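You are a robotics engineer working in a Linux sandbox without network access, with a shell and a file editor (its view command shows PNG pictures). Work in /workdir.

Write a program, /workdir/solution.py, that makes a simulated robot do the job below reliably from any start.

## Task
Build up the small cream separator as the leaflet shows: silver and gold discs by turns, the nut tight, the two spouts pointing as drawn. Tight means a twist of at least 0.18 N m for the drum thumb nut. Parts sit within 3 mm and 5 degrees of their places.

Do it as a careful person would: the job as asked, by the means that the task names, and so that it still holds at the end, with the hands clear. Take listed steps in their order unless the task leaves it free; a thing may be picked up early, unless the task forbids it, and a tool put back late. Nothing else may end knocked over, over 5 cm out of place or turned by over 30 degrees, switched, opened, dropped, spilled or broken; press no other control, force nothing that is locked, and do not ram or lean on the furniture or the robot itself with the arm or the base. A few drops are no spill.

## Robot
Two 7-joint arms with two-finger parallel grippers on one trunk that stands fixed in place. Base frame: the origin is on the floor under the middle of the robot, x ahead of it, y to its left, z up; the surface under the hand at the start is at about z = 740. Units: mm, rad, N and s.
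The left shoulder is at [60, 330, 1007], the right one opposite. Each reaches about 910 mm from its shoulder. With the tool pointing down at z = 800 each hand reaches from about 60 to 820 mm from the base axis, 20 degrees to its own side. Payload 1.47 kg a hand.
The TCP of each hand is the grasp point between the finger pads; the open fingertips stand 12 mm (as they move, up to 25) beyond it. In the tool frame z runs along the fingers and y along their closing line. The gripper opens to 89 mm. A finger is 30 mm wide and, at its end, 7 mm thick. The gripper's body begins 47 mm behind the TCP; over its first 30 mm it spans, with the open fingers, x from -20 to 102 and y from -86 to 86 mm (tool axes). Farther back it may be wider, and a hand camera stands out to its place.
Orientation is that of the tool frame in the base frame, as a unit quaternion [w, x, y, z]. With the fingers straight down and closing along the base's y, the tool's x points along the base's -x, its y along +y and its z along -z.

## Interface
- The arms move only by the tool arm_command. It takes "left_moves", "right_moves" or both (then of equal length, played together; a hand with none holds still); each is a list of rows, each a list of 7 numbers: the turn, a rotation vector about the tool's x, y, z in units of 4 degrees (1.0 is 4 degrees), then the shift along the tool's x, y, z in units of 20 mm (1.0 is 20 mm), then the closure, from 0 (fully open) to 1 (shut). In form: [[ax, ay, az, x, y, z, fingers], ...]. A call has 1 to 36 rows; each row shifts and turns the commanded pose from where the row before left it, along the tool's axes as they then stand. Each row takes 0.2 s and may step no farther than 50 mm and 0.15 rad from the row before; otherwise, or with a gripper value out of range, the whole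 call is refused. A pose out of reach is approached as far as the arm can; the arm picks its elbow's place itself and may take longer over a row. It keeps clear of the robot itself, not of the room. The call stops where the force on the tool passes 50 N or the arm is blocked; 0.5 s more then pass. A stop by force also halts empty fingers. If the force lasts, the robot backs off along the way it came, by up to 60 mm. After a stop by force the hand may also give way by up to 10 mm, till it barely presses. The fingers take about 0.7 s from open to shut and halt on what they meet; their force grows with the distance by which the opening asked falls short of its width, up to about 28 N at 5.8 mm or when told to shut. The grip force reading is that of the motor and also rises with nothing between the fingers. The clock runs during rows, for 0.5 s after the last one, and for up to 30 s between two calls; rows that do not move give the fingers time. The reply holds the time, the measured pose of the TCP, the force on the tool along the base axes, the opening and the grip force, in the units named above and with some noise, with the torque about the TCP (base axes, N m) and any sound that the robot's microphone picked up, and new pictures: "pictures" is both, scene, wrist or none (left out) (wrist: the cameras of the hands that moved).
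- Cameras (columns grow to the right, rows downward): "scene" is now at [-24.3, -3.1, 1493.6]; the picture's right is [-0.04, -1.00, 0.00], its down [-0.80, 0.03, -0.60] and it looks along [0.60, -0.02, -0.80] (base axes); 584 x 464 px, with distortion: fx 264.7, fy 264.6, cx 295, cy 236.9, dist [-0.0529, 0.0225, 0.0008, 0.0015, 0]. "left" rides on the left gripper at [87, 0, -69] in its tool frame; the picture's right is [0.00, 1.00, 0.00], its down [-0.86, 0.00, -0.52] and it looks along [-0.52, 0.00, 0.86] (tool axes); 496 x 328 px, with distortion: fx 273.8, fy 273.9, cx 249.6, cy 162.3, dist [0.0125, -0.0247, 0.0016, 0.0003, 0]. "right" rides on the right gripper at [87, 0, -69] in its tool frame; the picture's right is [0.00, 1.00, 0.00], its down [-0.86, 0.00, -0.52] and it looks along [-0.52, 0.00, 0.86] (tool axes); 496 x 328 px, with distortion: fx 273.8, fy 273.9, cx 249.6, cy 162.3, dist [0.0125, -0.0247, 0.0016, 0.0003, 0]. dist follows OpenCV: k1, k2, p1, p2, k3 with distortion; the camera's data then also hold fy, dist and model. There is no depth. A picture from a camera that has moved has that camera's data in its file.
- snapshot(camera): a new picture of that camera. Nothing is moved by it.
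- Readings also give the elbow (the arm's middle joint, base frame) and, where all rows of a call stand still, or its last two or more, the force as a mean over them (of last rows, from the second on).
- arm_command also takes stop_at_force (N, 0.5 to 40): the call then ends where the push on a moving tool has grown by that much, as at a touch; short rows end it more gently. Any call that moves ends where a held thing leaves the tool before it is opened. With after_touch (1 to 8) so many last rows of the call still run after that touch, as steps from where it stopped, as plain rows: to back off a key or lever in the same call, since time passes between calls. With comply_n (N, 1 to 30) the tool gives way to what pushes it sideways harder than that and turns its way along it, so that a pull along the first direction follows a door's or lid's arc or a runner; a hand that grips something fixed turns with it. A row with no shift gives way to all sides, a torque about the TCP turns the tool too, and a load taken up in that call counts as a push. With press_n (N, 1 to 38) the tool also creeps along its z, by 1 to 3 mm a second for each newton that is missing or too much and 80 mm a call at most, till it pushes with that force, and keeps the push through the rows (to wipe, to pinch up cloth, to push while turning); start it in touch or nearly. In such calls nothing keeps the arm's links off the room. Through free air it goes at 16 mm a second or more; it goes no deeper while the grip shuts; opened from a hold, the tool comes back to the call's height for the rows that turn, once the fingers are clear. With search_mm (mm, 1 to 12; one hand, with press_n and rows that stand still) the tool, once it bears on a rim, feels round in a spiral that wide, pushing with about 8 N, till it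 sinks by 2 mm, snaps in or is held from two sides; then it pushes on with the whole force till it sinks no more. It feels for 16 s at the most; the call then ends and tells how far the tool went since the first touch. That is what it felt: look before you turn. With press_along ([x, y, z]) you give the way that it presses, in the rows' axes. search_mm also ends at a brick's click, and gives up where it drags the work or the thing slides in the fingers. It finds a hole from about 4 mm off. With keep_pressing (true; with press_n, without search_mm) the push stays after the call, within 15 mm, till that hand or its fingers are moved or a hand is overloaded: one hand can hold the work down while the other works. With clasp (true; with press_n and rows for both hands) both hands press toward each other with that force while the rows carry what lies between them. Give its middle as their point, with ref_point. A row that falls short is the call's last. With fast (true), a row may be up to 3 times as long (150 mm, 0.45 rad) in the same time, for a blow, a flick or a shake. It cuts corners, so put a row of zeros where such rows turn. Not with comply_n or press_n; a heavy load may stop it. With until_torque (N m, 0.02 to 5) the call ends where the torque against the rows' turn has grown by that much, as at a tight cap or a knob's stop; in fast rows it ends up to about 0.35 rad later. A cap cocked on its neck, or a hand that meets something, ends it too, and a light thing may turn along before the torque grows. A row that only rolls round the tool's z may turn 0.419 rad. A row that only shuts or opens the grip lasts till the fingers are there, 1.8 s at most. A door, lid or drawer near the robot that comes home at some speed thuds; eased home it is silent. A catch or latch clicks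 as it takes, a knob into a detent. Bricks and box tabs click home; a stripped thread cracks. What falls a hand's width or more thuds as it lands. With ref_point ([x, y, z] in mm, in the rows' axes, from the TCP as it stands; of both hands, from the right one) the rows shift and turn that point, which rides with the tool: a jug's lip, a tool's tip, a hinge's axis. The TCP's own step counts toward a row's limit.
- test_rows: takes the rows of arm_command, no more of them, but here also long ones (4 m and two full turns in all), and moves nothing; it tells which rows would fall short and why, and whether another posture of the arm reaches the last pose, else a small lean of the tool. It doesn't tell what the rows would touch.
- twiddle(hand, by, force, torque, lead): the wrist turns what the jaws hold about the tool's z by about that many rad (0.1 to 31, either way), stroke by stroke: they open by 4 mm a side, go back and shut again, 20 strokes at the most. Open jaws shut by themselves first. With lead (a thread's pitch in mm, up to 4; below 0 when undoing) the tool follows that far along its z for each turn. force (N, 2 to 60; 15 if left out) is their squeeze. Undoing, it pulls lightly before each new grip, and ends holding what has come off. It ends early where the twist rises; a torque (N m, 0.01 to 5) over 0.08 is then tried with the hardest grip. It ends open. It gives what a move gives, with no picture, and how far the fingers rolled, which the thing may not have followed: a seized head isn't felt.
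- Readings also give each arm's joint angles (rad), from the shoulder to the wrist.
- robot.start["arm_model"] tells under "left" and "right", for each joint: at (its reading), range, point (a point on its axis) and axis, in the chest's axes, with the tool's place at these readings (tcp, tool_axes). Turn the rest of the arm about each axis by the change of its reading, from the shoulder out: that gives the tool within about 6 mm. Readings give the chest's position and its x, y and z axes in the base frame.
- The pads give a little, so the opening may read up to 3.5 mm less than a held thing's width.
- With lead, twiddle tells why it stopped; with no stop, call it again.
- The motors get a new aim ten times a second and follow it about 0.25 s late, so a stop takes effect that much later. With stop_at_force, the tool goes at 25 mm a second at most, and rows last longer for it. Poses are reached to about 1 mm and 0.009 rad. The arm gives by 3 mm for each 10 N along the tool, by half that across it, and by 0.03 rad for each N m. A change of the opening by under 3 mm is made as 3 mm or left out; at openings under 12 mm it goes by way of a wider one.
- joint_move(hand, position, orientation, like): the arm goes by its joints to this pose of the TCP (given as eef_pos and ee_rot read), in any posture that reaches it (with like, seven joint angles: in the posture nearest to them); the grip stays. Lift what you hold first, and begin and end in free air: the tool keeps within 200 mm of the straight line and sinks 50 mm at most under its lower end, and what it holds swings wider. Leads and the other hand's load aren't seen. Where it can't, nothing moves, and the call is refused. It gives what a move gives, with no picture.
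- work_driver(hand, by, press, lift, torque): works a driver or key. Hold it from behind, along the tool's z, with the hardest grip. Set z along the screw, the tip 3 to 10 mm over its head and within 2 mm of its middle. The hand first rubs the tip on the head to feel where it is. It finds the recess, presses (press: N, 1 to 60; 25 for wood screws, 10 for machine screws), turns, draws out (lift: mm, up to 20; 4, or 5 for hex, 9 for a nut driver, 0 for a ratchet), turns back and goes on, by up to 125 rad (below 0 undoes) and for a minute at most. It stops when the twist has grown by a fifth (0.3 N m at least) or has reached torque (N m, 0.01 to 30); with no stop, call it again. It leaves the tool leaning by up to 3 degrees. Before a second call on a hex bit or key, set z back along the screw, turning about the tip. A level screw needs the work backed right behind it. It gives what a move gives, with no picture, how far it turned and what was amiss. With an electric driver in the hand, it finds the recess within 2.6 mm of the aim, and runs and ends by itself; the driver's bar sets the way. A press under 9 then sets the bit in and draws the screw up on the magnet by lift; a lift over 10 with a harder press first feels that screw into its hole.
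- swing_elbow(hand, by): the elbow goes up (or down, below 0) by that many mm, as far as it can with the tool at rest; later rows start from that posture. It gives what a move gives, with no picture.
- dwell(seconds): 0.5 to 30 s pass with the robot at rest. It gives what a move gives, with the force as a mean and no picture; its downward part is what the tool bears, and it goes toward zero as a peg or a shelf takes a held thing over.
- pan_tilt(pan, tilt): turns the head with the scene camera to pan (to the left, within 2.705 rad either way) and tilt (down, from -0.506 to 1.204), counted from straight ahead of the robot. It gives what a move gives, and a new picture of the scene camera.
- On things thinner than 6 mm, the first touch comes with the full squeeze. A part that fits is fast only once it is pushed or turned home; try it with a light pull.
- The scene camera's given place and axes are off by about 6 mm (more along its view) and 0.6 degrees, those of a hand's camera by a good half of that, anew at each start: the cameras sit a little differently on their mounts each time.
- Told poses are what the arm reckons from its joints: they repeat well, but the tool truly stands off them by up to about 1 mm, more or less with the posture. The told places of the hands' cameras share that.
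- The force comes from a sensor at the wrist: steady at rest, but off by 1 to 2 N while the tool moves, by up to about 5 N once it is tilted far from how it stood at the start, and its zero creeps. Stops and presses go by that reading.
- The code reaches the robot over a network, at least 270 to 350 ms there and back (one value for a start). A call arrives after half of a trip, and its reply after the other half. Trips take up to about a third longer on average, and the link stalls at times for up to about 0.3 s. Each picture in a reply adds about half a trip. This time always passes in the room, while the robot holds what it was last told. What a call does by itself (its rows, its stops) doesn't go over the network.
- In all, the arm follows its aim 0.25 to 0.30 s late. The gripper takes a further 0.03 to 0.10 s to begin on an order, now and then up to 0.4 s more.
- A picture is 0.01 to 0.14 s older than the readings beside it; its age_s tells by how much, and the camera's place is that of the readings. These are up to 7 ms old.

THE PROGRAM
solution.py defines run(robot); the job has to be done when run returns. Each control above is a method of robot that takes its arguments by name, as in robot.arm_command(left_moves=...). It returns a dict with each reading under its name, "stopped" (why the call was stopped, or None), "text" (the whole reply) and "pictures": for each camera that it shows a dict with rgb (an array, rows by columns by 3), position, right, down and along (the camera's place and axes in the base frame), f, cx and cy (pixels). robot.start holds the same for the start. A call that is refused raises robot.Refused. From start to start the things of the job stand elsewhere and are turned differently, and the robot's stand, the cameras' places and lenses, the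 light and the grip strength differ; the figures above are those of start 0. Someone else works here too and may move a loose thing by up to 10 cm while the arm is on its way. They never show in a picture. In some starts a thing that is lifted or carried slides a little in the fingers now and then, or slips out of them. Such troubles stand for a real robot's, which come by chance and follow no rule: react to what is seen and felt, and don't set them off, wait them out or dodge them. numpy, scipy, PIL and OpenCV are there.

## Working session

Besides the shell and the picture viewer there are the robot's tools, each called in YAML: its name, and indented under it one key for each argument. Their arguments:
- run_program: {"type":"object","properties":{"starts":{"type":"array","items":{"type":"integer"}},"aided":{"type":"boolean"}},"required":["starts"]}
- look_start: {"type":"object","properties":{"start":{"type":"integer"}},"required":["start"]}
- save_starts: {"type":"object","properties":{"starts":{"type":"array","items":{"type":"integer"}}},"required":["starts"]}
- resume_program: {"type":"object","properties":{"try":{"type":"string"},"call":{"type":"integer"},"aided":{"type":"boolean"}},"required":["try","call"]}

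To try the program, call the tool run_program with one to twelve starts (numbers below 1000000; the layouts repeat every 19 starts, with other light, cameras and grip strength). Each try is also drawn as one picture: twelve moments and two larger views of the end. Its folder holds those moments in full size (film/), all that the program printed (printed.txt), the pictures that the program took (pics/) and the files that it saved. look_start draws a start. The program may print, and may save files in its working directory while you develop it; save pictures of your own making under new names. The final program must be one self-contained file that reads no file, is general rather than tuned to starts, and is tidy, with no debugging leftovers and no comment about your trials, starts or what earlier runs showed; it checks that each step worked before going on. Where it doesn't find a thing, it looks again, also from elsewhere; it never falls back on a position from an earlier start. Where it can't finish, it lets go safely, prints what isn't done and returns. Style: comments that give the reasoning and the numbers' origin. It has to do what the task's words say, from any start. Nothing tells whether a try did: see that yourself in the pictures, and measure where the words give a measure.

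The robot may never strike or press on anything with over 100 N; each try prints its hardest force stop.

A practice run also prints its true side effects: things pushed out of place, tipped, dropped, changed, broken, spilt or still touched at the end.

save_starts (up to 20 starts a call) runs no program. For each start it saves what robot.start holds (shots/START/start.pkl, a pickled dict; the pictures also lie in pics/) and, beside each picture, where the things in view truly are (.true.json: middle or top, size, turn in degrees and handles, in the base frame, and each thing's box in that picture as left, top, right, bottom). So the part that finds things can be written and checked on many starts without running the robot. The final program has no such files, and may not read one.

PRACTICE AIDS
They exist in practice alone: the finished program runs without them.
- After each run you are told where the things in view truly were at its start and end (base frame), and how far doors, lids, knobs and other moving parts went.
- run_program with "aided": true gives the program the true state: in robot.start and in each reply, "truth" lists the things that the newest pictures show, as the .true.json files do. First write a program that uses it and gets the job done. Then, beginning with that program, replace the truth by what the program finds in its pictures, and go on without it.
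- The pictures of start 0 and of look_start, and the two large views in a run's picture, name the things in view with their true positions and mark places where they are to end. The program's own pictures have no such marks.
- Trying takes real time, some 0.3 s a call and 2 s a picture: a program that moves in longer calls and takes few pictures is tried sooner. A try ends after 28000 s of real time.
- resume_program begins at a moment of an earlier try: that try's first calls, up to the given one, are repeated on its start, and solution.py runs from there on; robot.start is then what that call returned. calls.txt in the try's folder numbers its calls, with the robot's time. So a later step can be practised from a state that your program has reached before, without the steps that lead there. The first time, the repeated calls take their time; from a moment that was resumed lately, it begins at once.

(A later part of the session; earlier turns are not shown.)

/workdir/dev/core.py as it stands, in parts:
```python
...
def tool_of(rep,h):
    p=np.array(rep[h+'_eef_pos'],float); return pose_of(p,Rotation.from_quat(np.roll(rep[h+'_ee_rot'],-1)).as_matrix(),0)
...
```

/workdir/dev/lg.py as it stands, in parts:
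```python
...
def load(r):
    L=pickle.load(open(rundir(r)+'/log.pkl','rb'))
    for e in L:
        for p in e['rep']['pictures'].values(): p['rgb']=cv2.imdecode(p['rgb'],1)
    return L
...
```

```bash
cd /workdir/dev; sed -n 341,670p p1_vision.py; cat hook.py build.py
```

```text
    votes = view.alignment(body.world(points[thinned]), tangents[thinned] @ body.axes.T, shifts).mean(1)
    for _ in range(tries):
        shift = shifts[votes.argmax()]
        found = fit([view], body.shifted(np.r_[shift, 0, 0]), spread, blockers, pivot=pivot)
        found.merit = match(view, found, blockers)
        best = max(best, found, key=lambda one: one.merit)
        votes[np.linalg.norm(shifts - shift, axis=1) < 2.5] = -1
        if best.merit > 0.85 or votes.max() < 0:
            break
    return best


def calibrate(views, stand):
    """The camera's true seat on the hand, and the stand's place, from several views of the stand.

    The seat is off by some 4 mm and 0.4 degrees. Each view may also be off by
    0.3 mm of its own, because the tool stands a little off its told pose.
    """
    guesses = []
    for view in views:
        depths = np.arange(-12, 12.1, 2)[:, None, None] * unit(stand.at(105) - view.eye)
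        guesses.append(locate(view, stand, (grid(14, 1.2) + depths).reshape(-1, 3), (2, 2, 2, FIXED, FIXED, FIXED)))
    spread = np.r_[[4.0] * 3, [0.007] * 3, 30, 30, 1.0, [0.3] * 3 * len(views)]
    values = np.zeros(len(spread))

    def placed(trial):
        for view in views:
            view.remount(trial[:6])
        return [stand.shifted(np.r_[trial[6:9] + own, 0, 0]) for own in trial[9:].reshape(-1, 3)]

    for scale in (5.0, 1.0, 0.4, 0.4):
        sights = [sighted(view, guess, 1.5) for view, guess in zip(views, guesses)]
        if None in sights:
            break

        def misses(trial):
            return np.concatenate([((view.project(body.world(points)) - found) * normals).sum(1)
                                   for view, body, (points, _, found, normals) in zip(views, placed(trial), sights)])

        values = solve(misses, values, spread, scale)
        guesses = placed(values)
    quality = min(match(view, guess) for view, guess in zip(views, guesses))
    return values[:6], stand.shifted(np.r_[values[6:9], 0, 0]), quality


def colouring(view, body, blockers=()):
    """The share of the body's visible faces that has its colour."""
    points = body.world(body.shape.skin())
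    points = points[view.shows(points, [body, *blockers] if body.tip_angle() < 20 else blockers)]
    if len(points) < 15:
        return 0.0
    return float(tinted(body.kind, view.sample(view.rgb, view.project(points)[None])).mean())


class Plan:
    """A picture redrawn as a plan of a level plane, where every level circle is round."""

    def __init__(self, view, low, high):
        self.view = view
        self.cell = max(1.3 * view.scale(np.r_[np.clip(view.eye[:2], low, high), TABLE]), 1.2)
        self.places = np.stack(np.meshgrid(*(np.arange(a, b, self.cell) for a, b in zip(low, high))), -1)
        self.levels, self.rings = {}, {}

    def level(self, height):
        """Colours and edge directions on the plane at this height, to the nearest 2 mm."""
        height = 2 * round(height / 2)
        if height not in self.levels:
            pixels = self.view.project(np.dstack([self.places, np.full(self.places.shape[:2], height)]))
            rgb = self.view.sample(self.view.rgb, pixels)
            clear = self.view.sample(self.view.clear, pixels, cv2.INTER_NEAREST)[..., None]
            self.levels[height] = rgb * clear, edge_field(rgb, 0.6) * clear
        return self.levels[height]

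    def offsets(self, radius):
        line = np.arange(-int(radius / self.cell) - 2, int(radius / self.cell) + 3) * self.cell
        x, y = np.meshgrid(line.astype(np.float32), line.astype(np.float32))
        return np.hypot(x, y), np.arctan2(y, x)

    @staticmethod
    def gather(image, kernel):
        return cv2.filter2D(np.ascontiguousarray(image, np.float32), -1, kernel, borderType=cv2.BORDER_CONSTANT)

    def ring_votes(self, radius, height):
        """For each place, how much of a circle round it lies on edges that run its way."""
        if (radius, height) not in self.rings:
            distance, angle = self.offsets(radius)
            band = np.maximum(1 - abs(distance - radius) / self.cell, 0)
            field = self.level(height)[1] / band.sum()
            self.rings[radius, height] = (self.gather(field[..., 0], band * np.cos(2 * angle))
                                          + self.gather(field[..., 1], band * np.sin(2 * angle)))
        return self.rings[radius, height]

    def candidates(self, kind, floor, count):
        """The likeliest places for a part of this kind that stands at the height `floor`."""
        shape = SHAPES[kind]
        radius, height = shape.circles[0]
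        distance = self.offsets(radius)[0]
        band = ((distance < radius) & (distance > 0.6 * radius)).astype(np.float32)
        colour = self.gather(tinted(kind, self.level(floor + height)[0]), band / band.sum())
        if colour.max() < 0.25:
            return []
        votes = np.mean([self.ring_votes(radius, floor + height) for radius, height in shape.circles], 0)
        votes = votes * np.minimum(colour, 0.6)
        peaks = (votes == ndimage.maximum_filter(votes, int(16 / self.cell) + 1)) & (votes > 0.1)
        order = np.argsort(-votes[peaks])[:count]
        return [Body(kind, np.r_[place, floor]) for place in self.places[peaks][order]]


# The heights of the peg board, of a disc that rests on its peg's shoulder, and of the floor of the stand's cup.
BOARD, PEG_SHOULDER, CUP = TABLE + 12, TABLE + 22, TABLE + 90
ON_PEGS = ("silver", "gold", "top")
# The leaflet's steps, each with the height over the table at which the part's foot comes to rest.
STEPS = [("base", 95.0), ("silver", 105.5), ("gold", 110.3), ("silver", 115.0), ("gold", 119.8), ("silver", 124.5),
         ("top", 129.3), ("hood", 103.0), ("nut", 163.0), ("milk", 104.0), ("cream", 134.0), ("chamber", 164.0),
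         ("float", 183.0), ("tank", 201.0)]
# The leaflet's top view draws the spouts at these angles from the crank.
TROUGHS = {"milk": 135.0, "cream": -135.0}
PERIODS = {"base": 90.0, "milk": 360.0, "cream": 360.0}


def detect(view, kinds, low=(150, -850), high=(1100, 650)):
    """The upright parts of these kinds that a picture shows in an area, each with its merit."""
    rows, columns = view.clear.shape
    corners = view.on_level([(0, 0), (columns, 0), (0, rows), (columns, rows)], TABLE)[:, :2]
    low, high = np.maximum(low, corners.min(0) - 40), np.minimum(high, corners.max(0) + 40)
    if (high - low).min() < 20:
        return []
    plan, found = Plan(view, low, high), []
    for kind in kinds:
        for floor in (PEG_SHOULDER, TABLE) if kind in ON_PEGS else (TABLE,):
            for guess in plan.candidates(kind, floor, 5 if kind in ON_PEGS + ('nut',) else 2):
                wide = guess.shape.radius > 50
                body = locate(view, guess, grid(9 if wide else 2, 1.0), STANDING, tries=1 + 2 * wide)
                body.merit *= min(1.0, colouring(view, body) / 0.75) * min(1.0, 0.5 + visible_outline(view, body)[3])
                if body.merit > 0.4:
                    body.swell = 0.0
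                    found.append(body)
    return found


def attitudes(count):
    """Axes for a part: upright, upside down, and spread evenly in between along a golden-angle spiral."""
    tips = np.arccos(np.linspace(1, -1, count))
    return Rotation.from_euler("ZY", np.c_[2.4 * np.arange(count), tips]).as_matrix()


def strays(view, kind, known, floor):
    """Points over this floor where the picture has a patch of this kind's colour and size that no known body explains."""
    shape, mask = SHAPES[kind], (tinted(kind, view.rgb) * view.clear).astype(np.float32)
    level = floor + min(shape.radius, shape.height) / 2
    for body in known:
        if (body.middle() - view.eye) @ view.axes[2] > 100:
            cover = np.zeros(mask.shape, np.uint8)
            corners = np.round(view.project(body.world(body.shape.hull))).astype(np.int32)
            cv2.fillConvexPoly(cover, cv2.convexHull(corners), 1)
            if body.kind != "stand" and (mask * cover).sum() > 0.3 * cover.sum():
                mask[cover > 0] = 0
    size = shape.radius / view.scale(view.on_level(view.centre, level)[0])
    patches = cv2.GaussianBlur(mask, (0, 0), 0.5 * size) - 0.8 * cv2.GaussianBlur(mask, (0, 0), 1.2 * size)
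    peaks = (patches == ndimage.maximum_filter(patches, int(1.5 * size))) & (patches > 0.17)
    if not peaks.any():
        return []
    return view.on_level(np.argwhere(peaks)[np.argsort(-patches[peaks]), ::-1], level)


def tumbled(view, kind, point, floor, blockers):
    """The best few fits of a part that lies anyhow on this floor near a point. Attitudes are tried 8 degrees apart."""
    shape, scale, voted = SHAPES[kind], view.scale(point), []
    shifts, ray = grid(0.45 * shape.radius + 4, 1.5 * scale), unit(view.eye - point)
    for axes in attitudes(650):
        body = Body(kind, point - shape.height / 2 * axes[:, 2], axes)
        body.foot += (floor + 3 - body.lowest()) / ray[2] * ray
        points, tangents, _, _ = visible_outline(view, body)
        if len(points) > 20:
            thinned = slice(None, None, 1 + len(points) // 90)
            votes = view.alignment(body.world(points[thinned]), tangents[thinned] @ axes.T, shifts).mean(1)
            body.foot += shifts[votes.argmax()]
            voted.append((votes.max(), body))
    found = []
    for _, body in sorted(voted, key=lambda pair: -pair[0]):
        if len(found) < 8 and all(body.axes[:, 2] @ other.axes[:, 2] < 0.95 for other in found):
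            found.append(body)
    return sorted((judged([view], body, blockers) for body in found), key=lambda body: -body.merit)[:4]


def judged(views, body, blockers):
    """The body fitted to these pictures in any attitude, with its merit by edges and colour."""
    body = fit(views, body, (2, 2, 2, 0.08, 0.08, 0.1), blockers, body.shape.height / 2, (3.0, 2.0, 1.4, 1.2))
    body.merit = np.mean([match(view, body, blockers) * min(1.0, colouring(view, body, blockers) / 0.6) for view in views])
    return body


def triangulate(views, guess, floor, blockers):
    """The part near a guess that suits all these pictures: each one's fits slide along its sight to suit the others."""
    best = judged(views, guess, blockers)
    for view in views:
        point = (best if best.merit > 0.45 else guess).middle()
        for body in tumbled(view, guess.kind, point, floor, blockers):
            shifts, votes = np.arange(-25.0, 50)[:, None] * unit(view.eye - body.middle()), 0
            for other in views:
                points, tangents, _, _ = visible_outline(other, body, blockers)
                if len(points) > 12:
                    votes = votes + other.alignment(body.world(points), tangents @ body.axes.T, shifts).mean(1)
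            body = judged(views, body.shifted(np.r_[shifts[np.argmax(votes)], 0, 0]), blockers)
            best = max(best, body, key=lambda one: one.merit)
    return best


def footprint(body):
    """Upright cylinders (x, y, radius, top) that cover a part."""
    foot, shape = body.foot, body.shape
    if body.tip_angle() > 10:
        hull, middle = body.world(shape.hull), body.middle()[:2]
        return np.array([(*middle, np.linalg.norm(hull[:, :2] - middle, axis=1).max(), hull[:, 2].max())])
    cylinders = [(*foot[:2], radius, foot[2] + top) for radius, top in shape.steps]
    if body.kind in TROUGHS and body.yaw is not None:
        cylinders += [(*(foot + out * toward(body.yaw))[:2], 13, foot[2] + 24) for out in range(62, 118, 11)]
    if body.kind == "stand" and body.yaw is not None:
        # The plate's corners, the crank's hub and the handle.
        parts = np.array([(x, y, 26, 13) for x in (-33, 33) for y in (-43, 43)]
                         + [(x, 0, 17, 82) for x in (66, 84)] + [(x, 0, 15, 35) for x in (108, 122, 136)], float)
        middles = foot + turned(parts[:, :3] * [1, 1, 0], np.array([body.yaw]))[0]
        cylinders += list(np.c_[middles[:, :2], parts[:, 2], foot[2] + parts[:, 3]])
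    return np.array(cylinders)


def overlap(one, other):
    """Whether two standing parts would take up the same room."""
    a, b = footprint(one)[:, None], footprint(other)
    return bool((np.linalg.norm(a[..., :2] - b[:, :2], axis=2) < a[..., 2] + b[:, 2] - 6).any())


def trough_direction(view, body):
    """Where a spout's trough points, or None if not most of it shows.

    The trough is 22 mm wide and reaches out to 123 mm; its top falls from 24 to
    18 mm. Its colour finds it, and its long top edges then give the direction.
    """
    def strip(angles, across, below):
        way, side = toward(angles)[:, None, None], toward(angles + 90)[:, None, None]
        out = np.arange(66.0, 119, 4)[:, None]
        local = out * way + np.array(across)[:, None, None] * side + (30.2 - 0.1 * out - below) * UP
        return (body.foot + local @ Rotation.align_vectors([body.axes[:, 2]], [UP])[0].as_matrix().T).reshape(-1, 3)

    def coloured(points):
        seen = view.shows(points, [body])
        return (tinted(body.kind, view.sample(view.rgb, view.project(points)[None]))[0] & seen).reshape(len(angles), -1)

    angles = np.arange(0.0, 360, 2)
    flanks = coloured(strip(angles, (-22, 22), 4)).mean(1)
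    shares = coloured(strip(angles, (-9, -3, 3, 9), 4)).mean(1) - 0.8 * flanks
    if shares.max() < 0.6:
        return None
    angles = angles[shares.argmax()] + np.arange(-5, 5.1, 0.25)
    points = strip(angles, (-11.2, -8, 8, 11.2), 0)
    tangents = np.repeat(toward(angles) - 0.1 * UP, len(points) // len(angles), axis=0)
    votes = (view.alignment(points, tangents)[0] * view.shows(points, [body])).reshape(len(angles), -1)
    return wrap(angles[ndimage.gaussian_filter1d(votes.mean(1), 3).argmax()])


def crank_direction(views, stand):
    """Where the crank points: the foot plate's edges (108 by 128 mm) give the line, the black hub the end."""
    angles, line = np.arange(0, 360, 0.5), np.linspace(-0.9, 0.9, 12)
    plate = [(54 * end, 64 * along, 8) for end in (-1, 1) for along in line]
    plate += [(54 * along, 64 * end, 8) for end in (-1, 1) for along in line]
    edges = stand.foot + turned(plate, angles).reshape(-1, 3)
    tangents = turned([(0, 1, 0)] * 24 + [(1, 0, 0)] * 24, angles).reshape(-1, 3)
    hub = stand.foot + turned([(x, y, 76) for x in (72, 82, 92) for y in (-7, 0, 7)], angles).reshape(-1, 3)
    votes = np.zeros(len(angles))
    for view in views:
        dark = (view.sample(view.rgb, view.project(hub)[None])[0].max(1) < 75) & view.shows(hub)
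        straight = np.concatenate([view.alignment(points, way)[0] * view.shows(points, [stand])
                                   for points, way in zip(np.split(edges, 4), np.split(tangents, 4))])
        dark = ndimage.uniform_filter1d(dark.reshape(len(angles), -1).mean(1), 60, mode="wrap")
        votes += straight.reshape(len(angles), -1).mean(1) + 0.3 * dark
    return wrap(angles[ndimage.gaussian_filter1d(votes, 2, mode="wrap").argmax()])


def socket_direction(view, base, blockers=()):
    """The turn of the drum base's square socket, and how plainly it shows.

    Four red marks on the side of the flange stand over the socket's flats.
    """
    angles = np.arange(0.0, 360, 1)
    points = base.world(turned([(34.3, 0, height) for height in (1.5, 3, 4.5)], angles).reshape(-1, 3))
    red, green, _ = view.sample(view.rgb, view.project(points)[None])[0].T
    facing = (unit(view.eye - points) * unit((points - base.foot) * [1, 1, 0])).sum(1) > 0.12
    seen = (facing & view.shows(points, blockers)).reshape(360, -1).all(1)
    redness = ((red - green) / (red + green + 30)).reshape(360, -1).mean(1)
    peaks = ndimage.gaussian_filter1d(redness, 1.5, mode="wrap") - ndimage.median_filter(redness, 25, mode="wrap")
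    peaks = (peaks * seen).reshape(4, 90).sum(0)
    return float(peaks.argmax()), peaks.max()


def find_leaflet(view):
    """The middle of the leaflet's lower edge and the direction in which it leans back, or None.

    It is an A3 sheet that leans by 27 degrees: paper inside its outline, mat below and beside it.
    """
    hue, saturation, value = np.moveaxis(cv2.cvtColor(view.rgb / 255, cv2.COLOR_RGB2HSV), -1, 0)
    mat = (hue > 70) & (hue < 190) & (saturation > 0.12)
    if not mat.any():
        return None
    bright = value > 1.4 * np.median(value[mat & (saturation >= np.median(saturation[mat]))])
    paper, mat = bright & (saturation < 0.35), mat & ~bright
    maps = [cv2.GaussianBlur(mask.astype(np.float32), (0, 0), 1.0) for mask in (paper, mat)]

    def sheet(pairs):
        return [(0.454 * up, along, 0.891 * up) for along, up in pairs]

    row = np.linspace(-195, 195, 14)
    inside = sheet([(along, 10) for along in row] + [(end * 202, up) for end in (-1, 1) for up in (25, 60, 95, 130)])
    outside = [(-14, along, 0) for along in row] + sheet([(end * 224, up) for end in (-1, 1) for up in (5, 20, 35, 50)])
    best = (0.0, np.array([750.0, -100.0, TABLE]), 0.0)
    for reach, step, swing, turn in ((480, 12, 40, 4), (15, 3, 5, 1)):
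        places = best[1] + grid(reach, step)
        for angle in best[2] + np.arange(-swing, swing + 1, turn):
            both = [view.sample(image, view.project(places[:, None] + turned(points, np.array([angle]))))
                    for image, points in zip(maps, (inside, outside))]
            votes = (both[0] * both[1]).mean(1)
            if votes.max() > best[0]:
                best = (votes.max(), places[votes.argmax()], angle)
    return best[1:] if best[0] > 0.35 else None


# ---- development wrapper ----
import pickle, traceback, time, random
LOG = []
TAG = [""]
DBG = open("dbg.txt", "w")
STATES = {}
JOB = []
INJECT = 0.0
STATE = None
PREP = []
#CONFIG
class Spy:
    def __init__(s, robot):
        s._r = robot; s.start = robot.start; s.Refused = robot.Refused; s.n = 0; s.done = set()
        s.rnd = random.Random(str(robot.start["right_eef_pos"]) + str(INJECT))
    def __getattr__(s, name):
        def f(**k):
            slip = False
            if INJECT and name == "arm_command" and TAG[0] == "hover":
                key = [a for a in k if a.endswith("_moves")][0]; job = JOB[0]; hand = job.hands[key[0] == "r"]
                if hand.load and len(job.room.stack) not in s.done:
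                    s.done.add(len(job.room.stack))
                    if s.rnd.random() < INJECT:
                        rows = [list(r) for r in k[key][:s.rnd.randint(2, min(len(k[key]), 16))]]
                        rows[-1][6] = max(0, 1 - (hand.gap() + 8) / 89); slip = True
                        k = {key: rows}; dbg("INJECT", hand.load.kind, len(rows))
            r = getattr(s._r, name)(**k); s.n += 1
            if slip:
                r = dict(r); r["stopped"] = "injected slip"; hand.opening = 89 * (1 - rows[-1][6])
            rec = {a: b for a, b in r.items() if a != "pictures"}
            rec["pictures"] = {c: {a: (cv2.imencode(".png", b)[1] if a == "rgb" else b) for a, b in p.items()} for c, p in (r.get("pictures") or {}).items()}
            LOG.append(dict(n=s.n, call=name, args=k, rep=rec, tag=TAG[0]))
            if "out of reach" in r["text"]:
                dbg("  SHORT", [l[:230] for l in r["text"].split("\n") if "out of reach" in l])
            odd = [l for l in r["text"].split("\n") if not l.startswith(("left", "right", "chest", "head pan", "time_s", "fingers rolled", "strokes", "picture", "taken")) and "as much as was asked" not in l]
            if odd: dbg("  TEXT", name, [l[:200] for l in odd])
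            return r
        return f
def dbg(*a):
    print(f"[{len(LOG)}]", *[np.round(v, 2) if isinstance(v, (np.ndarray, float, np.floating)) else v for v in a], file=DBG, flush=True)
np.set_printoptions(suppress=True, linewidth=200)
def _b(b): return (b.kind, b.foot.tolist(), np.array(b.axes).tolist(), None if b.yaw is None else float(b.yaw))
def dump(job):
    r = job.room; L = lambda v: [np.array(x).tolist() for x in v]
    return dict(mounts=L(h.mount for h in job.hands), centres=L(job.centres[h] for h in job.hands), stack=[_b(b) for b in r.stack], loose=[_b(b) for b in r.loose],
                pegs=L(r.pegs), leaflet=L(r.leaflet), ground=L(job.ground), hints=L(job.hints), fallen=sorted(job.fallen), tight=job.nut_tight,
                bearer=job.bearer and job.bearer.name, start={k: job.link.robot.start[k] for k in ("chest position", "chest axes", "arm_model")},
                last={k: v for k, v in job.link.last.items() if k.startswith(("left_", "right_"))}, opening=[h.opening for h in job.hands])
def restore(robot, s):
    robot.start = {**s["last"], **robot.start, **s["start"]}
    job = Job(robot); r = job.room; A = lambda v: [np.array(x) for x in v]; B = lambda v: [Body(k, f, np.array(a), y) for k, f, a, y in v]
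    for h, m, c, o in zip(job.hands, A(s["mounts"]), A(s["centres"]), s["opening"]): h.mount = m; job.centres[h] = c; h.opening = o
    r.stack, r.loose, r.pegs, r.leaflet, job.fallen = B(s["stack"]), B(s["loose"]), A(s["pegs"]), tuple(A(s["leaflet"])), set(s["fallen"]) if isinstance(s.get("fallen"), list) else set()
    job.ground, job.hints, job.nut_tight = A(s["ground"]), A(s["hints"]), s["tight"]
    job.bearer = {h.name: h for h in job.hands}.get(s["bearer"])
    return job
_install, _init = Job.install, Job.__init__
def install(self, kind, seat):
    STATES[len(LOG)] = dump(self); _install(self, kind, seat)
def init(self, robot):
    _init(self, robot); JOB[:] = [self]
Job.install, Job.__init__ = install, init
_run = run
Grip.rolls = False
def prep(job, kind, lean, end, up, nth=0):
    """take a part with this lean, and let it go with the lean `end` at a free place"""
    body = [b for b in job.room.loose if b.kind == kind and b.tip_angle() < 1 and (kind not in ON_PEGS or b.foot[2] > 750)][nth]; grip = GRIPS[kind]; best = (np.inf,)
    P = job.room.free_places(body, job.ground, body.shape.radius + 45)[:60]
    for hand in job.hands:
        picks = grip.poses(body.foot, hand.outward(body.foot) + np.arange(-140.0, 141, 10), lean, 1)
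        a = pose_costs(job.room, hand, picks, 65, grip.opening, [body], 1)
        spots = np.array([(*p[:2], TABLE + up, hand.outward(p) + t, end, 0) for p in P for t in range(-135, 136, 15)])
        b = pose_costs(job.room, hand, spots, 60, grip.opening, [Body(kind, P[0])], 3)
        best = min(best, (a.min() + b.min(), hand, picks[a.argmin()], spots[b.argmin()]), key=lambda v: v[0])
    if len(best) < 2: dbg("no prep"); return
    _, hand, pick, spot = best
    t = Transfer(hand, grip, body, pick, Body(kind, np.r_[spot[:2], TABLE]), spot, 60, 0)
    job.grasp(t); job.stand_up(t); job.search()
_pts = Job.plan_to_stand
def pts(self, body, seat, least):
    t = _pts(self, body, seat, least)
    if t and PREP and t.grip is FLAT_GRIP: t.cost -= 1000
    return t
Job.plan_to_stand = pts
def _dev(robot):
    if STATE: job = restore(robot, STATE)
    else:
        job = Job(robot); job.persist(job.find_stand); job.persist(job.survey)
    if STATE: job.fallen.update(job.missing())
    for item in PREP: job.persist(prep, job, *item)
    for kind, seat in STEPS[len(job.room.stack) - 1:][:COUNT]:
        if not job.persist(job.install, kind, seat):
            dbg("GAVE UP", kind); print("gave up", kind)
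            if kind not in ("silver", "gold", "top", "nut", "float"): break
            job.room.stack.append(job.target(None, kind, seat))
            while True:
                try: job.missing(); break
                except ValueError: job.room.loose.remove([b for b in job.room.loose if b.kind == kind][-1])
def run(robot):
    global print
    try:
        if INJECT:
            import builtins
            print = lambda *a, **k: builtins.print(*a, **k) if k or not a[0].startswith("Trouble") else None
        (_dev if INJECT or STATE or PREP else _run)(Spy(robot))
    except Exception:
        dbg(traceback.format_exc()); print(traceback.format_exc()[-200:])
    finally:
        pickle.dump(LOG, open("log.pkl", "wb")); pickle.dump(STATES, open("states.pkl", "wb"))
        print("calls", len(LOG), "cpu", round(time.process_time(), 1))
# build.py [inject=P] [state=RUN:start:call] [count=N] [tries=N]
import sys,glob,ast,pickle
o=dict(a.split('=') for a in sys.argv[1:])
src=''.join(open(f).read() for f in sorted(glob.glob('/workdir/dev/p[0-9]_*.py')))
if 'final' in o:
    import re
    src=''.join(l for l in src.splitlines(True) if not re.match(r'\s*(if .*: )?(dbg\(|TAG\[0\])',l))
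    assert 'dbg' not in src and 'TAG' not in src
    ast.parse(src); open('/workdir/solution.py','w').write(src); sys.exit()
cfg=f"INJECT = {o.get('inject',0)}\nCOUNT = {o.get('count',20)}\nTRIES = {o.get('tries','TRIES')}\n"
cfg+=f"PREP = {[[p.split(',')[0],*map(int,p.split(',')[1:])] for p in o['prep'].split(';')] if 'prep' in o else []}\n"
if 'state' in o:
    import numpy as np
    r,s,c=o['state'].split(':'); d=glob.glob(f'/workdir/runs/{int(r):03d}_start{s}*')[0]
    S=pickle.load(open(d+'/states.pkl','rb'))
    def plain(v): return {k:plain(x) for k,x in v.items()} if isinstance(v,dict) else [plain(x) for x in v] if isinstance(v,(list,tuple)) else v.tolist() if hasattr(v,'tolist') else v
    if int(c) not in S: print('calls with state',list(S)); sys.exit(1)
    cfg+=f"STATE = {plain(S[int(c)])!r}\n"
src+=open('/workdir/dev/hook.py').read().replace('#CONFIG\n',cfg)
if 'exp' in o: src+=open('/workdir/dev/'+o['exp']).read()
ast.parse(src); open('/workdir/solution.py','w').write(src)
```

```bash
cd /workdir/runs; ls | tail -8; for s in 22 30 20 24 27 29; do echo "=== $s"; grep -E "SHORT|refused" 026_start$s*/dbg.txt | cut -c1-260 | head -8; done; echo; grep -l SHORT 0{14,15,16,17,18,19,20,21,22,23,24,25}_*/dbg.txt; cat ../dev/t2.py; cat ../dev/dry.py
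```

```text
024_start19
025_start19
026_start20
026_start22
026_start24
026_start27
026_start29
026_start30
=== 22
[10]   SHORT ['right hand out of reach, approached as far as the arm can: row 2 (row 2: the arm is stretched; short by 4.0 mm and 0.052 rad)']
[13]   SHORT ['right hand out of reach, approached as far as the arm can: row 2 (row 2: the arm is stretched; short by 7.0 mm and 0.0 rad)']
[15]   SHORT ['right hand out of reach, approached as far as the arm can: row 6 (row 6: joint 7 at its end (1 is at the shoulder); short by 5.0 mm and 0.035 rad)']
[18]   SHORT ['right hand out of reach, approached as far as the arm can: row 1 (row 1: joint 7 at its end (1 is at the shoulder); short by 6.0 mm and 0.0 rad)']
[20]   SHORT ['right hand out of reach, approached as far as the arm can: row 6 (row 6: joint 7 at its end (1 is at the shoulder); short by 3.0 mm and 0.017 rad)']
[23]   SHORT ['right hand out of reach, approached as far as the arm can: row 1 (row 1: joint 7 at its end (1 is at the shoulder); short by 4.0 mm and 0.0 rad)']
[25]   SHORT ['right hand out of reach, approached as far as the arm can: row 7 (row 7: joint 7 at its end (1 is at the shoulder); short by 19.0 mm and 0.122 rad)']
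[28]   SHORT ['right hand out of reach, approached as far as the arm can: row 1 (row 1: joint 7 at its end (1 is at the shoulder); short by 5.0 mm and 0.0 rad)']
=== 30
[22]   SHORT ["left hand out of reach, approached as far as the arm can: row 15 (row 15: the arm would meet the robot's body; short by 2.0 mm and 0.052 rad)"]
[47]   SHORT ["left hand out of reach, approached as far as the arm can: row 15 (row 15: the arm would meet the robot's body; short by 2.0 mm and 0.052 rad)"]
=== 20
[302]   SHORT ['left hand out of reach, approached as far as the arm can: row 22 (row 22: the arm would meet the other arm; short by 18.0 mm and 0.035 rad)']
[309]   SHORT ['left hand out of reach, approached as far as the arm can: row 22 (row 22: the arm would meet the other arm; short by 27.0 mm and 0.035 rad)']
[311]   SHORT ['left hand out of reach, approached as far as the arm can: row 1 (row 1: the arm would meet the other arm; short by 10.0 mm and 0.0 rad)']
[315]   SHORT ['left hand out of reach, approached as far as the arm can: row 22 (row 22: the arm would meet the other arm; short by 27.0 mm and 0.035 rad)']
[317]   SHORT ['left hand out of reach, approached as far as the arm can: row 1 (row 1: the arm would meet the other arm; short by 5.0 mm and 0.0 rad)']
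=== 24
[227]   SHORT ['left hand out of reach, approached as far as the arm can: row 5 (row 5: the arm would meet the other arm; short by 4.0 mm and 0.07 rad)']
[229]   SHORT ['left hand out of reach, approached as far as the arm can: row 1 (row 1: the arm would meet the other arm; short by 9.0 mm and 0.0 rad)']
=== 27
[189] TROUBLE joint_move was refused (it found no way there; nothing moved)
=== 29

from rz2 import *
L=load(sys.argv[1])
for a in sys.argv[2].split(','):
  a,b=map(int,a.split('-'))
  for e in L[a-1:b]:
    r=e['rep']; h='right' if 'right_moves' in e['args'] else 'left'
    if h+'_eef_pos' not in r: continue
    p=tool_of(r,h)
    print(e['n'],e['tag'],h[0],p,r[h+'_finger_gap'],r[h+'_wrist_force'],r[h+'_torque'],(r['stopped'] or '')[:150])
from core import *
import sys,time
def setup(s):
    job=Job(FakeRobot(s)); room=job.room
    B=true_bodies(s); room.stack=[B[-1]]; room.loose=B[:-1]
    discs=[b for b in room.loose if b.kind=='silver']
    for b in discs[1::2]: b.kind='gold'
    for b in room.loose:
        if b.kind not in PERIODS: b.yaw=None
    room.leaflet=find_leaflet(View(job.link.robot.start['pictures']['scene']))
    room.pegs=[b.foot for b in room.loose if b.foot[2]>750]; job.ground=[b.foot for b in room.loose]
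    for h in job.hands: h.aim=h.home()
    return job
def play(job,t):
    room=job.room; h=t.hand; grip=GRIPS[t.body.kind]
    r1=room.route(h,h.home(),raised(t.pick,LOOK_RISE),grip.opening)
    h.hold(t.body,t.pick); room.loose.remove(t.body)
    t0=time.time(); r2=room.route(h,raised(t.pick,30),raised(t.place,t.lift),grip.width,h.load); h.load=None
    return f"{t.body.kind[:3]}:{h.name[0]}"+(f"{r2[0][2]-t.pick[2]:.0f}{'' if len(r2)==5 else 'S'}/{time.time()-t0:.1f}" if r2 else '')+('' if r1 else '!R1')+('' if r2 else '!R2')
if __name__=='__main__':
  for s in map(int,sys.argv[1:]):
    job=setup(s); room=job.room; out=[]; t0=time.time()
    for kind,seat in STEPS:
        t=job.plan(kind,seat)
        if np.linalg.norm(t.target.foot[:2]-room.stack[0].foot[:2])>20:
            out.append(play(job,t)+f'>{t.target.foot[:2]}'); room.loose.append(Body(kind,t.target.foot,yaw=None if t.body.yaw is None else t.body.yaw+t.place[3]-t.pick[3])); t=job.plan(kind,seat)
        out.append(play(job,t))
        room.stack.append(job.target(None,kind,seat))
    print(s,' '.join(out),f'{time.time()-t0:.0f}s',flush=True)
```

```bash
cd /workdir/dev; cat rz2.py | head -30; cat kin.py | head -60; cat > jt.py <<'E'
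from rz2 import *
L=load(sys.argv[1])
for a in sys.argv[2].split(','):
  a,b=map(int,a.split('-'))
  for e in L[a-1:b]:
    r=e['rep']; h='right' if ('right_moves' in e['args'] or e['args'].get('hand')=='right') else 'left'
    if h+'_eef_pos' not in r: continue
    o='left' if h=='right' else 'right'
    print(e['n'],e['call'][:5],e['tag'],h[0],np.round(tool_of(r,h)),np.round(np.degrees(r[h+'_joint angles'])),np.round(r[h+'_elbow']),*([np.round(tool_of(r,o)[:4]),np.round(r[o+'_elbow'])] if len(sys.argv)>3 else []))
E
python3 jt.py 26:22 1-16; python3 jt.py 26:30 15-24; python3 jt.py 26:20 300-304 o;  python3 jt.py 26:24 225-229 o; python3 jt.py 26:27 184-190; python3 -c "
import pickle,numpy as np
s=pickle.load(open('/workdir/shots/0/start.pkl','rb'))
print(s['arm_model'])"
```

```text
from rz import *
import re
def mounts_of(run):
    M={}
    for l in open(rundir(run)+'/dbg.txt'):
        m=re.match(r'\[\d+\] cal (\w+) \d+ \[(.*?)\] \[(.*?)\] \[(.*?)\]',l)
        if m: M[m[1]]=np.r_[np.array(m[2].split(),float),np.radians(np.array(m[3].split(),float))]
    return M
def steps_of(run):
    return [(int(m[1]),m[2]) for l in open(rundir(run)+'/dbg.txt') for m in [re.match(r'\[(\d+)\] ===== (\w+)',l)] if m]
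def kind_at(steps,n): return [k for a,k in steps if a<n][-1]
INV={v:k for k,v in TNAMES.items()}; INV['gold']='cone disc'
def true_body(L,v,kind,near):
    T=[t for t in L[v.n-1]['rep']['truth'] if t['name']==INV[kind]]
    if not T: return None
    t=min(T,key=lambda t:np.linalg.norm(np.array(t['centre'])-near))
    f=np.r_[t['centre'][:2],t['foot_top_z'][0]]
    if kind in TROUGHS: f=f-33*toward(t['yaw'])
    return Body(kind,f,yaw=t['yaw'])
RUNS=[f'10:{s}' for s in (1,2,3,7,9)]
if __name__=='__main__':
    D={}
    for run in RUNS:
        L=load(run); M=mounts_of(run); S=steps_of(run)
        for tag in('look','down'):
            for v in views(L,tag,M):
                k=kind_at(S,v.n); b=true_body(L,v,k,v.tool[:3]+tool_axes(v.tool)[:,2]*20-(65*UP if tag=='look' else 0))
                if b is None: continue
                D.setdefault(k,[]).append((v,fit(v,b,[1,1,.01,1e-4,1e-4])))
    ims=[]
import numpy as np, pickle
from scipy.spatial.transform import Rotation as Rot
def rod(a,t):
    K=np.array([[0,-a[2],a[1]],[a[2],0,-a[0]],[-a[1],a[0],0]]); return np.eye(3)+np.sin(t)*K+(1-np.cos(t))*K@K
class Arm:
    def __init__(s,start,h):
        m=start['arm_model'][h]; C=np.array(start['chest axes'],float).T; o=np.array(start['chest position'],float)
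        s.q0=np.array(m['at']); s.lim=np.array(m['range']); s.P=np.array(m['point'])@C.T+o; s.A=np.array(m['axis'])@C.T
        s.A/=np.linalg.norm(s.A,axis=1)[:,None]
        s.tcp=C@m['tcp']+o; s.T=C@np.array(m['tool_axes']).T
    def fk(s,q):
        R=np.eye(3); t=np.zeros(3); P=[];A=[]
        for i in range(7):
            P.append(R@s.P[i]+t); A.append(R@s.A[i]); Q=rod(s.A[i],q[i]-s.q0[i]); t=t+R@(s.P[i]-Q@s.P[i]); R=R@Q
        return R@s.tcp+t,R@s.T,np.array(P),np.array(A)
if __name__=='__main__':
    np.set_printoptions(precision=2,suppress=True,linewidth=200)
    for st in (0,14):
      d=pickle.load(open(f'../shots/{st}/start.pkl','rb'))
      for h in ('left','right'):
        a=Arm(d,h); p,R,P,A=a.fk(np.zeros(7)); print(h,p,R.T.ravel()); print(np.c_[P,A])
    for q4 in (0,.2,.35,.5,.7,1,1.5,2,2.5,3):
        p,R,P,A=a.fk([0,0,0,q4,0,0,0]); print(q4,np.linalg.norm(P[4]-P[0]))
1 joint  l [ 340.  561. 1070.   40.    0.   -0.] [-38. -23.  -1. 122.  -0.  80.   1.] [   9.  292. 1298.]
2 joint  r [ 340. -560. 1070.  -40.   -0.   -0.] [-38. -23.  -1. 122.  -0.  81.   1.] [   9. -291. 1298.]
3 pan_t scene l [ 340.  560. 1070.   40.    0.   -0.] [-38. -23.  -1. 122.  -0.  80.   1.] [   9.  292. 1298.]
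4 arm_c cal r [ 618. -104. 1096.   22.   31.    0.] [ -9.   2.  31. 106.  -1.  42.   1.] [ 117. -311. 1299.]
5 arm_c cal r [611. -67. 914. -38.  40.   0.] [ 15.  27.  26. 100. -61.  62. 110.] [ 221. -262. 1248.]
6 arm_c cal r [ 654. -103.  930.  -59.   -0.    0.] [ -1.  39.  33.  74. -21.  73.  91.] [ 279. -305. 1207.]
7 arm_c cal r [657. -96. 930.  21.   0.  -0.] [ -8.  45.  47.  71. -32.  77.  16.] [ 295. -323. 1190.]
8 arm_c cal r [ 594. -120.  905.   21.   50.    0.] [ 38.  14. -20. 141. -13. -25.  14.] [ 164. -271. 1280.]
9 arm_c cal r [ 643. -147.  914.   81.   40.    0.] [   3.   62.   -7.   39. -133.  -76.   88.] [ 344. -319. 1096.]
10 arm_c cal r [ 643. -144.  915.   83.   38.    0.] [   5.   68.   -9.   27. -133.  -81.   93.] [ 351. -315. 1066.]
11 joint recover l [ 340.  560. 1070.   40.    0.   -0.] [-38. -23.  -1. 122.  -0.  80.   1.] [   8.  292. 1298.]
12 arm_c release r [ 643. -144.  915.   83.   38.   -0.] [   5.   68.   -9.   27. -133.  -81.   93.] [ 351. -315. 1067.]
13 arm_c release r [ 642. -144.  928.   83.   38.   -0.] [  11.   69.  -40.   29. -105.  -88.   89.] [ 349. -308. 1073.]
14 arm_c cal r [ 618. -105. 1095.   22.   31.    0.] [  46.   46.  -70.   50. -124.  -77.  157.] [ 249. -203. 1199.]
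15 arm_c cal r [ 615.  -86. 1010.   -7.   35.   -0.] [  65.   77. -114.   73.  -93.  -81.  175.] [ 221.  -96. 1094.]
16 joint recover l [ 340.  560. 1070.   40.    0.   -0.] [-38. -23.  -1. 122.  -0.  80.   1.] [   8.  292. 1298.]
15 arm_c cal r [ 340. -560. 1071.  -40.   -0.    0.] [ 36. -46. -51. 120. -34.  93.  33.] [ -67. -472. 1236.]
16 joint cal r [ 339. -560. 1069.  -40.    0.    0.] [-38. -23.  -1. 122.  -0.  80.   1.] [   8. -291. 1297.]
17 arm_c cal l [ 420.  -24. 1096.  -44.   31.   -0.] [  2. -22.  37. 125.  22.  43. -16.] [ -13.  301. 1294.]
18 arm_c cal l [ 457.   -0.  913. -105.   40.    0.] [  12.    9.   15.  123.   50.   51. -111.] [ 151.  296. 1289.]
19 arm_c cal l [ 442.  -54.  930. -124.   -0.    0.] [ 31.  16.  15. 104.  -5.  61. -76.] [ 163.  251. 1275.]
20 arm_c cal l [449. -53. 929. -45.  -0.  -0.] [ 38.  17.   7. 102.  -2.  61.   1.] [ 161.  242. 1273.]
21 arm_c cal l [441.   1. 914. -85.  40.   0.] [  27.   -0.    6.  135.   63.   34. -102.] [ 103.  302. 1300.]
22 arm_c cal l [398. -60. 913.  12.  40.   0.] [ 43.  38.  38.  95. 112. -72. -58.] [ 194.  159. 1211.]
23 arm_c release l [398. -60. 913.  12.  40.   0.] [ 43.  38.  38.  95. 112. -72. -58.] [ 194.  160. 1211.]
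24 arm_c release l [398. -60. 954.  12.  40.   0.] [ 42.  36.  39.  91. 114. -75. -64.] [ 189.  168. 1221.]
300 arm_c measure r [ 394. -219.  921.  -33.    0.   -0.] [  5. -20.  13. 144.   5.  55.  48.] [   7. -323. 1300.] [ 340.  560. 1070.   40.] [   9.  292. 1298.]
301 arm_c look r [ 340. -560. 1070.  -40.    0.   -0.] [-14. -25. -20. 122.  -9.  81.   9.] [ -19. -329. 1294.] [ 340.  560. 1070.   40.] [   9.  292. 1298.]
302 arm_c look l [ 337. -108.  886.   18.   58.    0.] [ 37.  31.  49. 113. -78.  89. 139.] [ 181.  189. 1240.] [ 339. -560. 1070.  -40.] [ -20. -329. 1294.]
303 arm_c release l [ 337. -108.  886.   17.   58.    0.] [ 37.  31.  49. 114. -78.  89. 139.] [ 180.  189. 1240.] [ 339. -560. 1070.  -40.] [ -20. -329. 1294.]
304 arm_c release l [ 337. -107.  927.   17.   58.    0.] [ 36.  26.  50. 113. -74.  89. 135.] [ 165.  205. 1256.] [ 339. -560. 1070.  -40.] [ -20. -329. 1294.]
225 arm_c search l [345.  19. 995.  17.  31.  -0.] [ 30. -18.  29. 134. -26.  56.  89.] [   6.  332. 1300.] [ 340. -560. 1070.  -40.] [   9. -291. 1298.]
226 arm_c measure l [ 182. -141.  938.  170.    0.   -0.] [  75.    5.    0.  116.   -0.   59. -114.] [  79.  255. 1294.] [ 340. -560. 1070.  -40.] [   9. -291. 1298.]
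227 arm_c measure l [ 193. -161.  938. -164.   -0.   -0.] [ 75.   9.  -0. 111.   0.  60. -90.] [  85.  235. 1288.] [ 340. -560. 1070.  -40.] [   9. -291. 1298.]
228 arm_c release l [ 193. -162.  938. -165.   -0.   -0.] [ 75.   9.  -0. 111.   0.  60. -90.] [  85.  235. 1288.] [ 340. -560. 1070.  -40.] [   9. -291. 1298.]
229 arm_c release l [ 193. -161.  939. -165.   -0.   -0.] [ 75.   9.  -0. 111.   0.  61. -90.] [  85.  236. 1288.] [ 340. -560. 1070.  -40.] [   9. -291. 1298.]
184 arm_c search r [ 339. -560. 1068.  -40.   -0.    0.] [-93. -32.  40. 122.  20.  85. -19.] [ 100. -210. 1277.]
185 joint search r [ 340. -560. 1070.  -40.   -0.    0.] [-38. -23.  -1. 122.  -0.  80.   1.] [   9. -291. 1298.]
186 arm_c search l [686.  36. 995. -25.  31.   0.] [-110.  -35.  124.   93.   45.   40.  -26.] [ 166.  165. 1231.]
187 arm_c measure l [722.  14. 931.  15.  20.  -0.] [-121.  -61.  118.   59.   42.   66.   27.] [ 239.  125. 1128.]
188 arm_c measure l [725.  19. 931. -65.  20.  -0.] [-139.  -52.  142.   59.   48.   68.  -62.] [ 275.  187. 1155.]
189 arm_c measure l [ 341.  560. 1070.   40.   -0.    0.] [-148.   43.  131.  120.  -31.   91.   31.] [ -65.  456. 1246.]
190 joint recover l [ 340.  560. 1070.   40.   -0.    0.] [-38. -23.  -1. 122.  -0.  81.   1.] [   9.  291. 1298.]
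{'left': {'at': [-0.84806, -0.34907, 0.5325, 2.12756, 0.18082, 1.32244, 2.75535], 'range': [[-3.05433, 3.05433], [-2.02458, 2.05949], [-3.05433, 3.05433], [-0.05236, 3.15905], [-3.05433, 3.05433], [-1.65806, 3.10669], [-3.05433, 3.05433]], 'point': [[60.0, 330.0, 0.0], [60.0, 330.0, 0.0], [-6.3, 254.9, 275.3], [41.8, 269.1, 290.8], [371.8, 388.6, 280.3], [371.8, 388.6, 280.3], [442.2, 417.3, 183.2]], 'axis': [[0.0, 0.0, -1.0], [-0.75, 0.6615, 0.0], [0.2262, 0.2565, -0.9397], [-0.3305, 0.9277, 0.1736], [-0.8974, -0.3659, 0.2465], [-0.3777, 0.9259, -0.0007], [0.0004, 0.001, 1.0]], 'slides': [False, False, False, False, False, False, False], 'tcp': [442.1, 417.1, 33.4], 'tool_axes': [[-1.0, -0.0011, 0.0004], [-0.0011, 1.0, -0.001], [-0.0004, -0.001, -1.0]]}, 'right': {'at': [0.74107, -0.22585, -0.06842, 1.89647, -0.01518, 1.47079, -2.46632], 'range': [[-3.05433, 3.05433], [-2.02458, 2.05949], [-3.05433, 3.05433], [-0.05236, 3.15905], [-3.05433, 3.05433], [-1.65806, 3.10669], [-3.05433, 3.05433]], 'point': [[60.0, -330.0, 0.0], [60.0, -330.0, 0.0], [11.6, -374.3, 285.6], [51.7, -342.5, 297.3], [324.4, -125.4, 340.1], [324.4, -125.4, 340.1], [383.6, -77.9, 243.0]], 'axis': [[0.0, 0.0, 1.0], [-0.675, 0.7378, 0.0], [-0.1652, -0.1511, 0.9746], [-0.6242, 0.7811, 0.0153], [0.7763, 0.6224, -0.1002], [-0.6255, 0.7802, 0.0002], [-0.0005, -0.0001, -1.0]], 'slides': [False, False, False, False, False, False, False], 'tcp': [383.6, -77.9, 93.2], 'tool_axes': [[-1.0, -0.0006, 0.0005], [-0.0006, 1.0, -0.0001], [-0.0005, -0.0001, -1.0]]}}
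```

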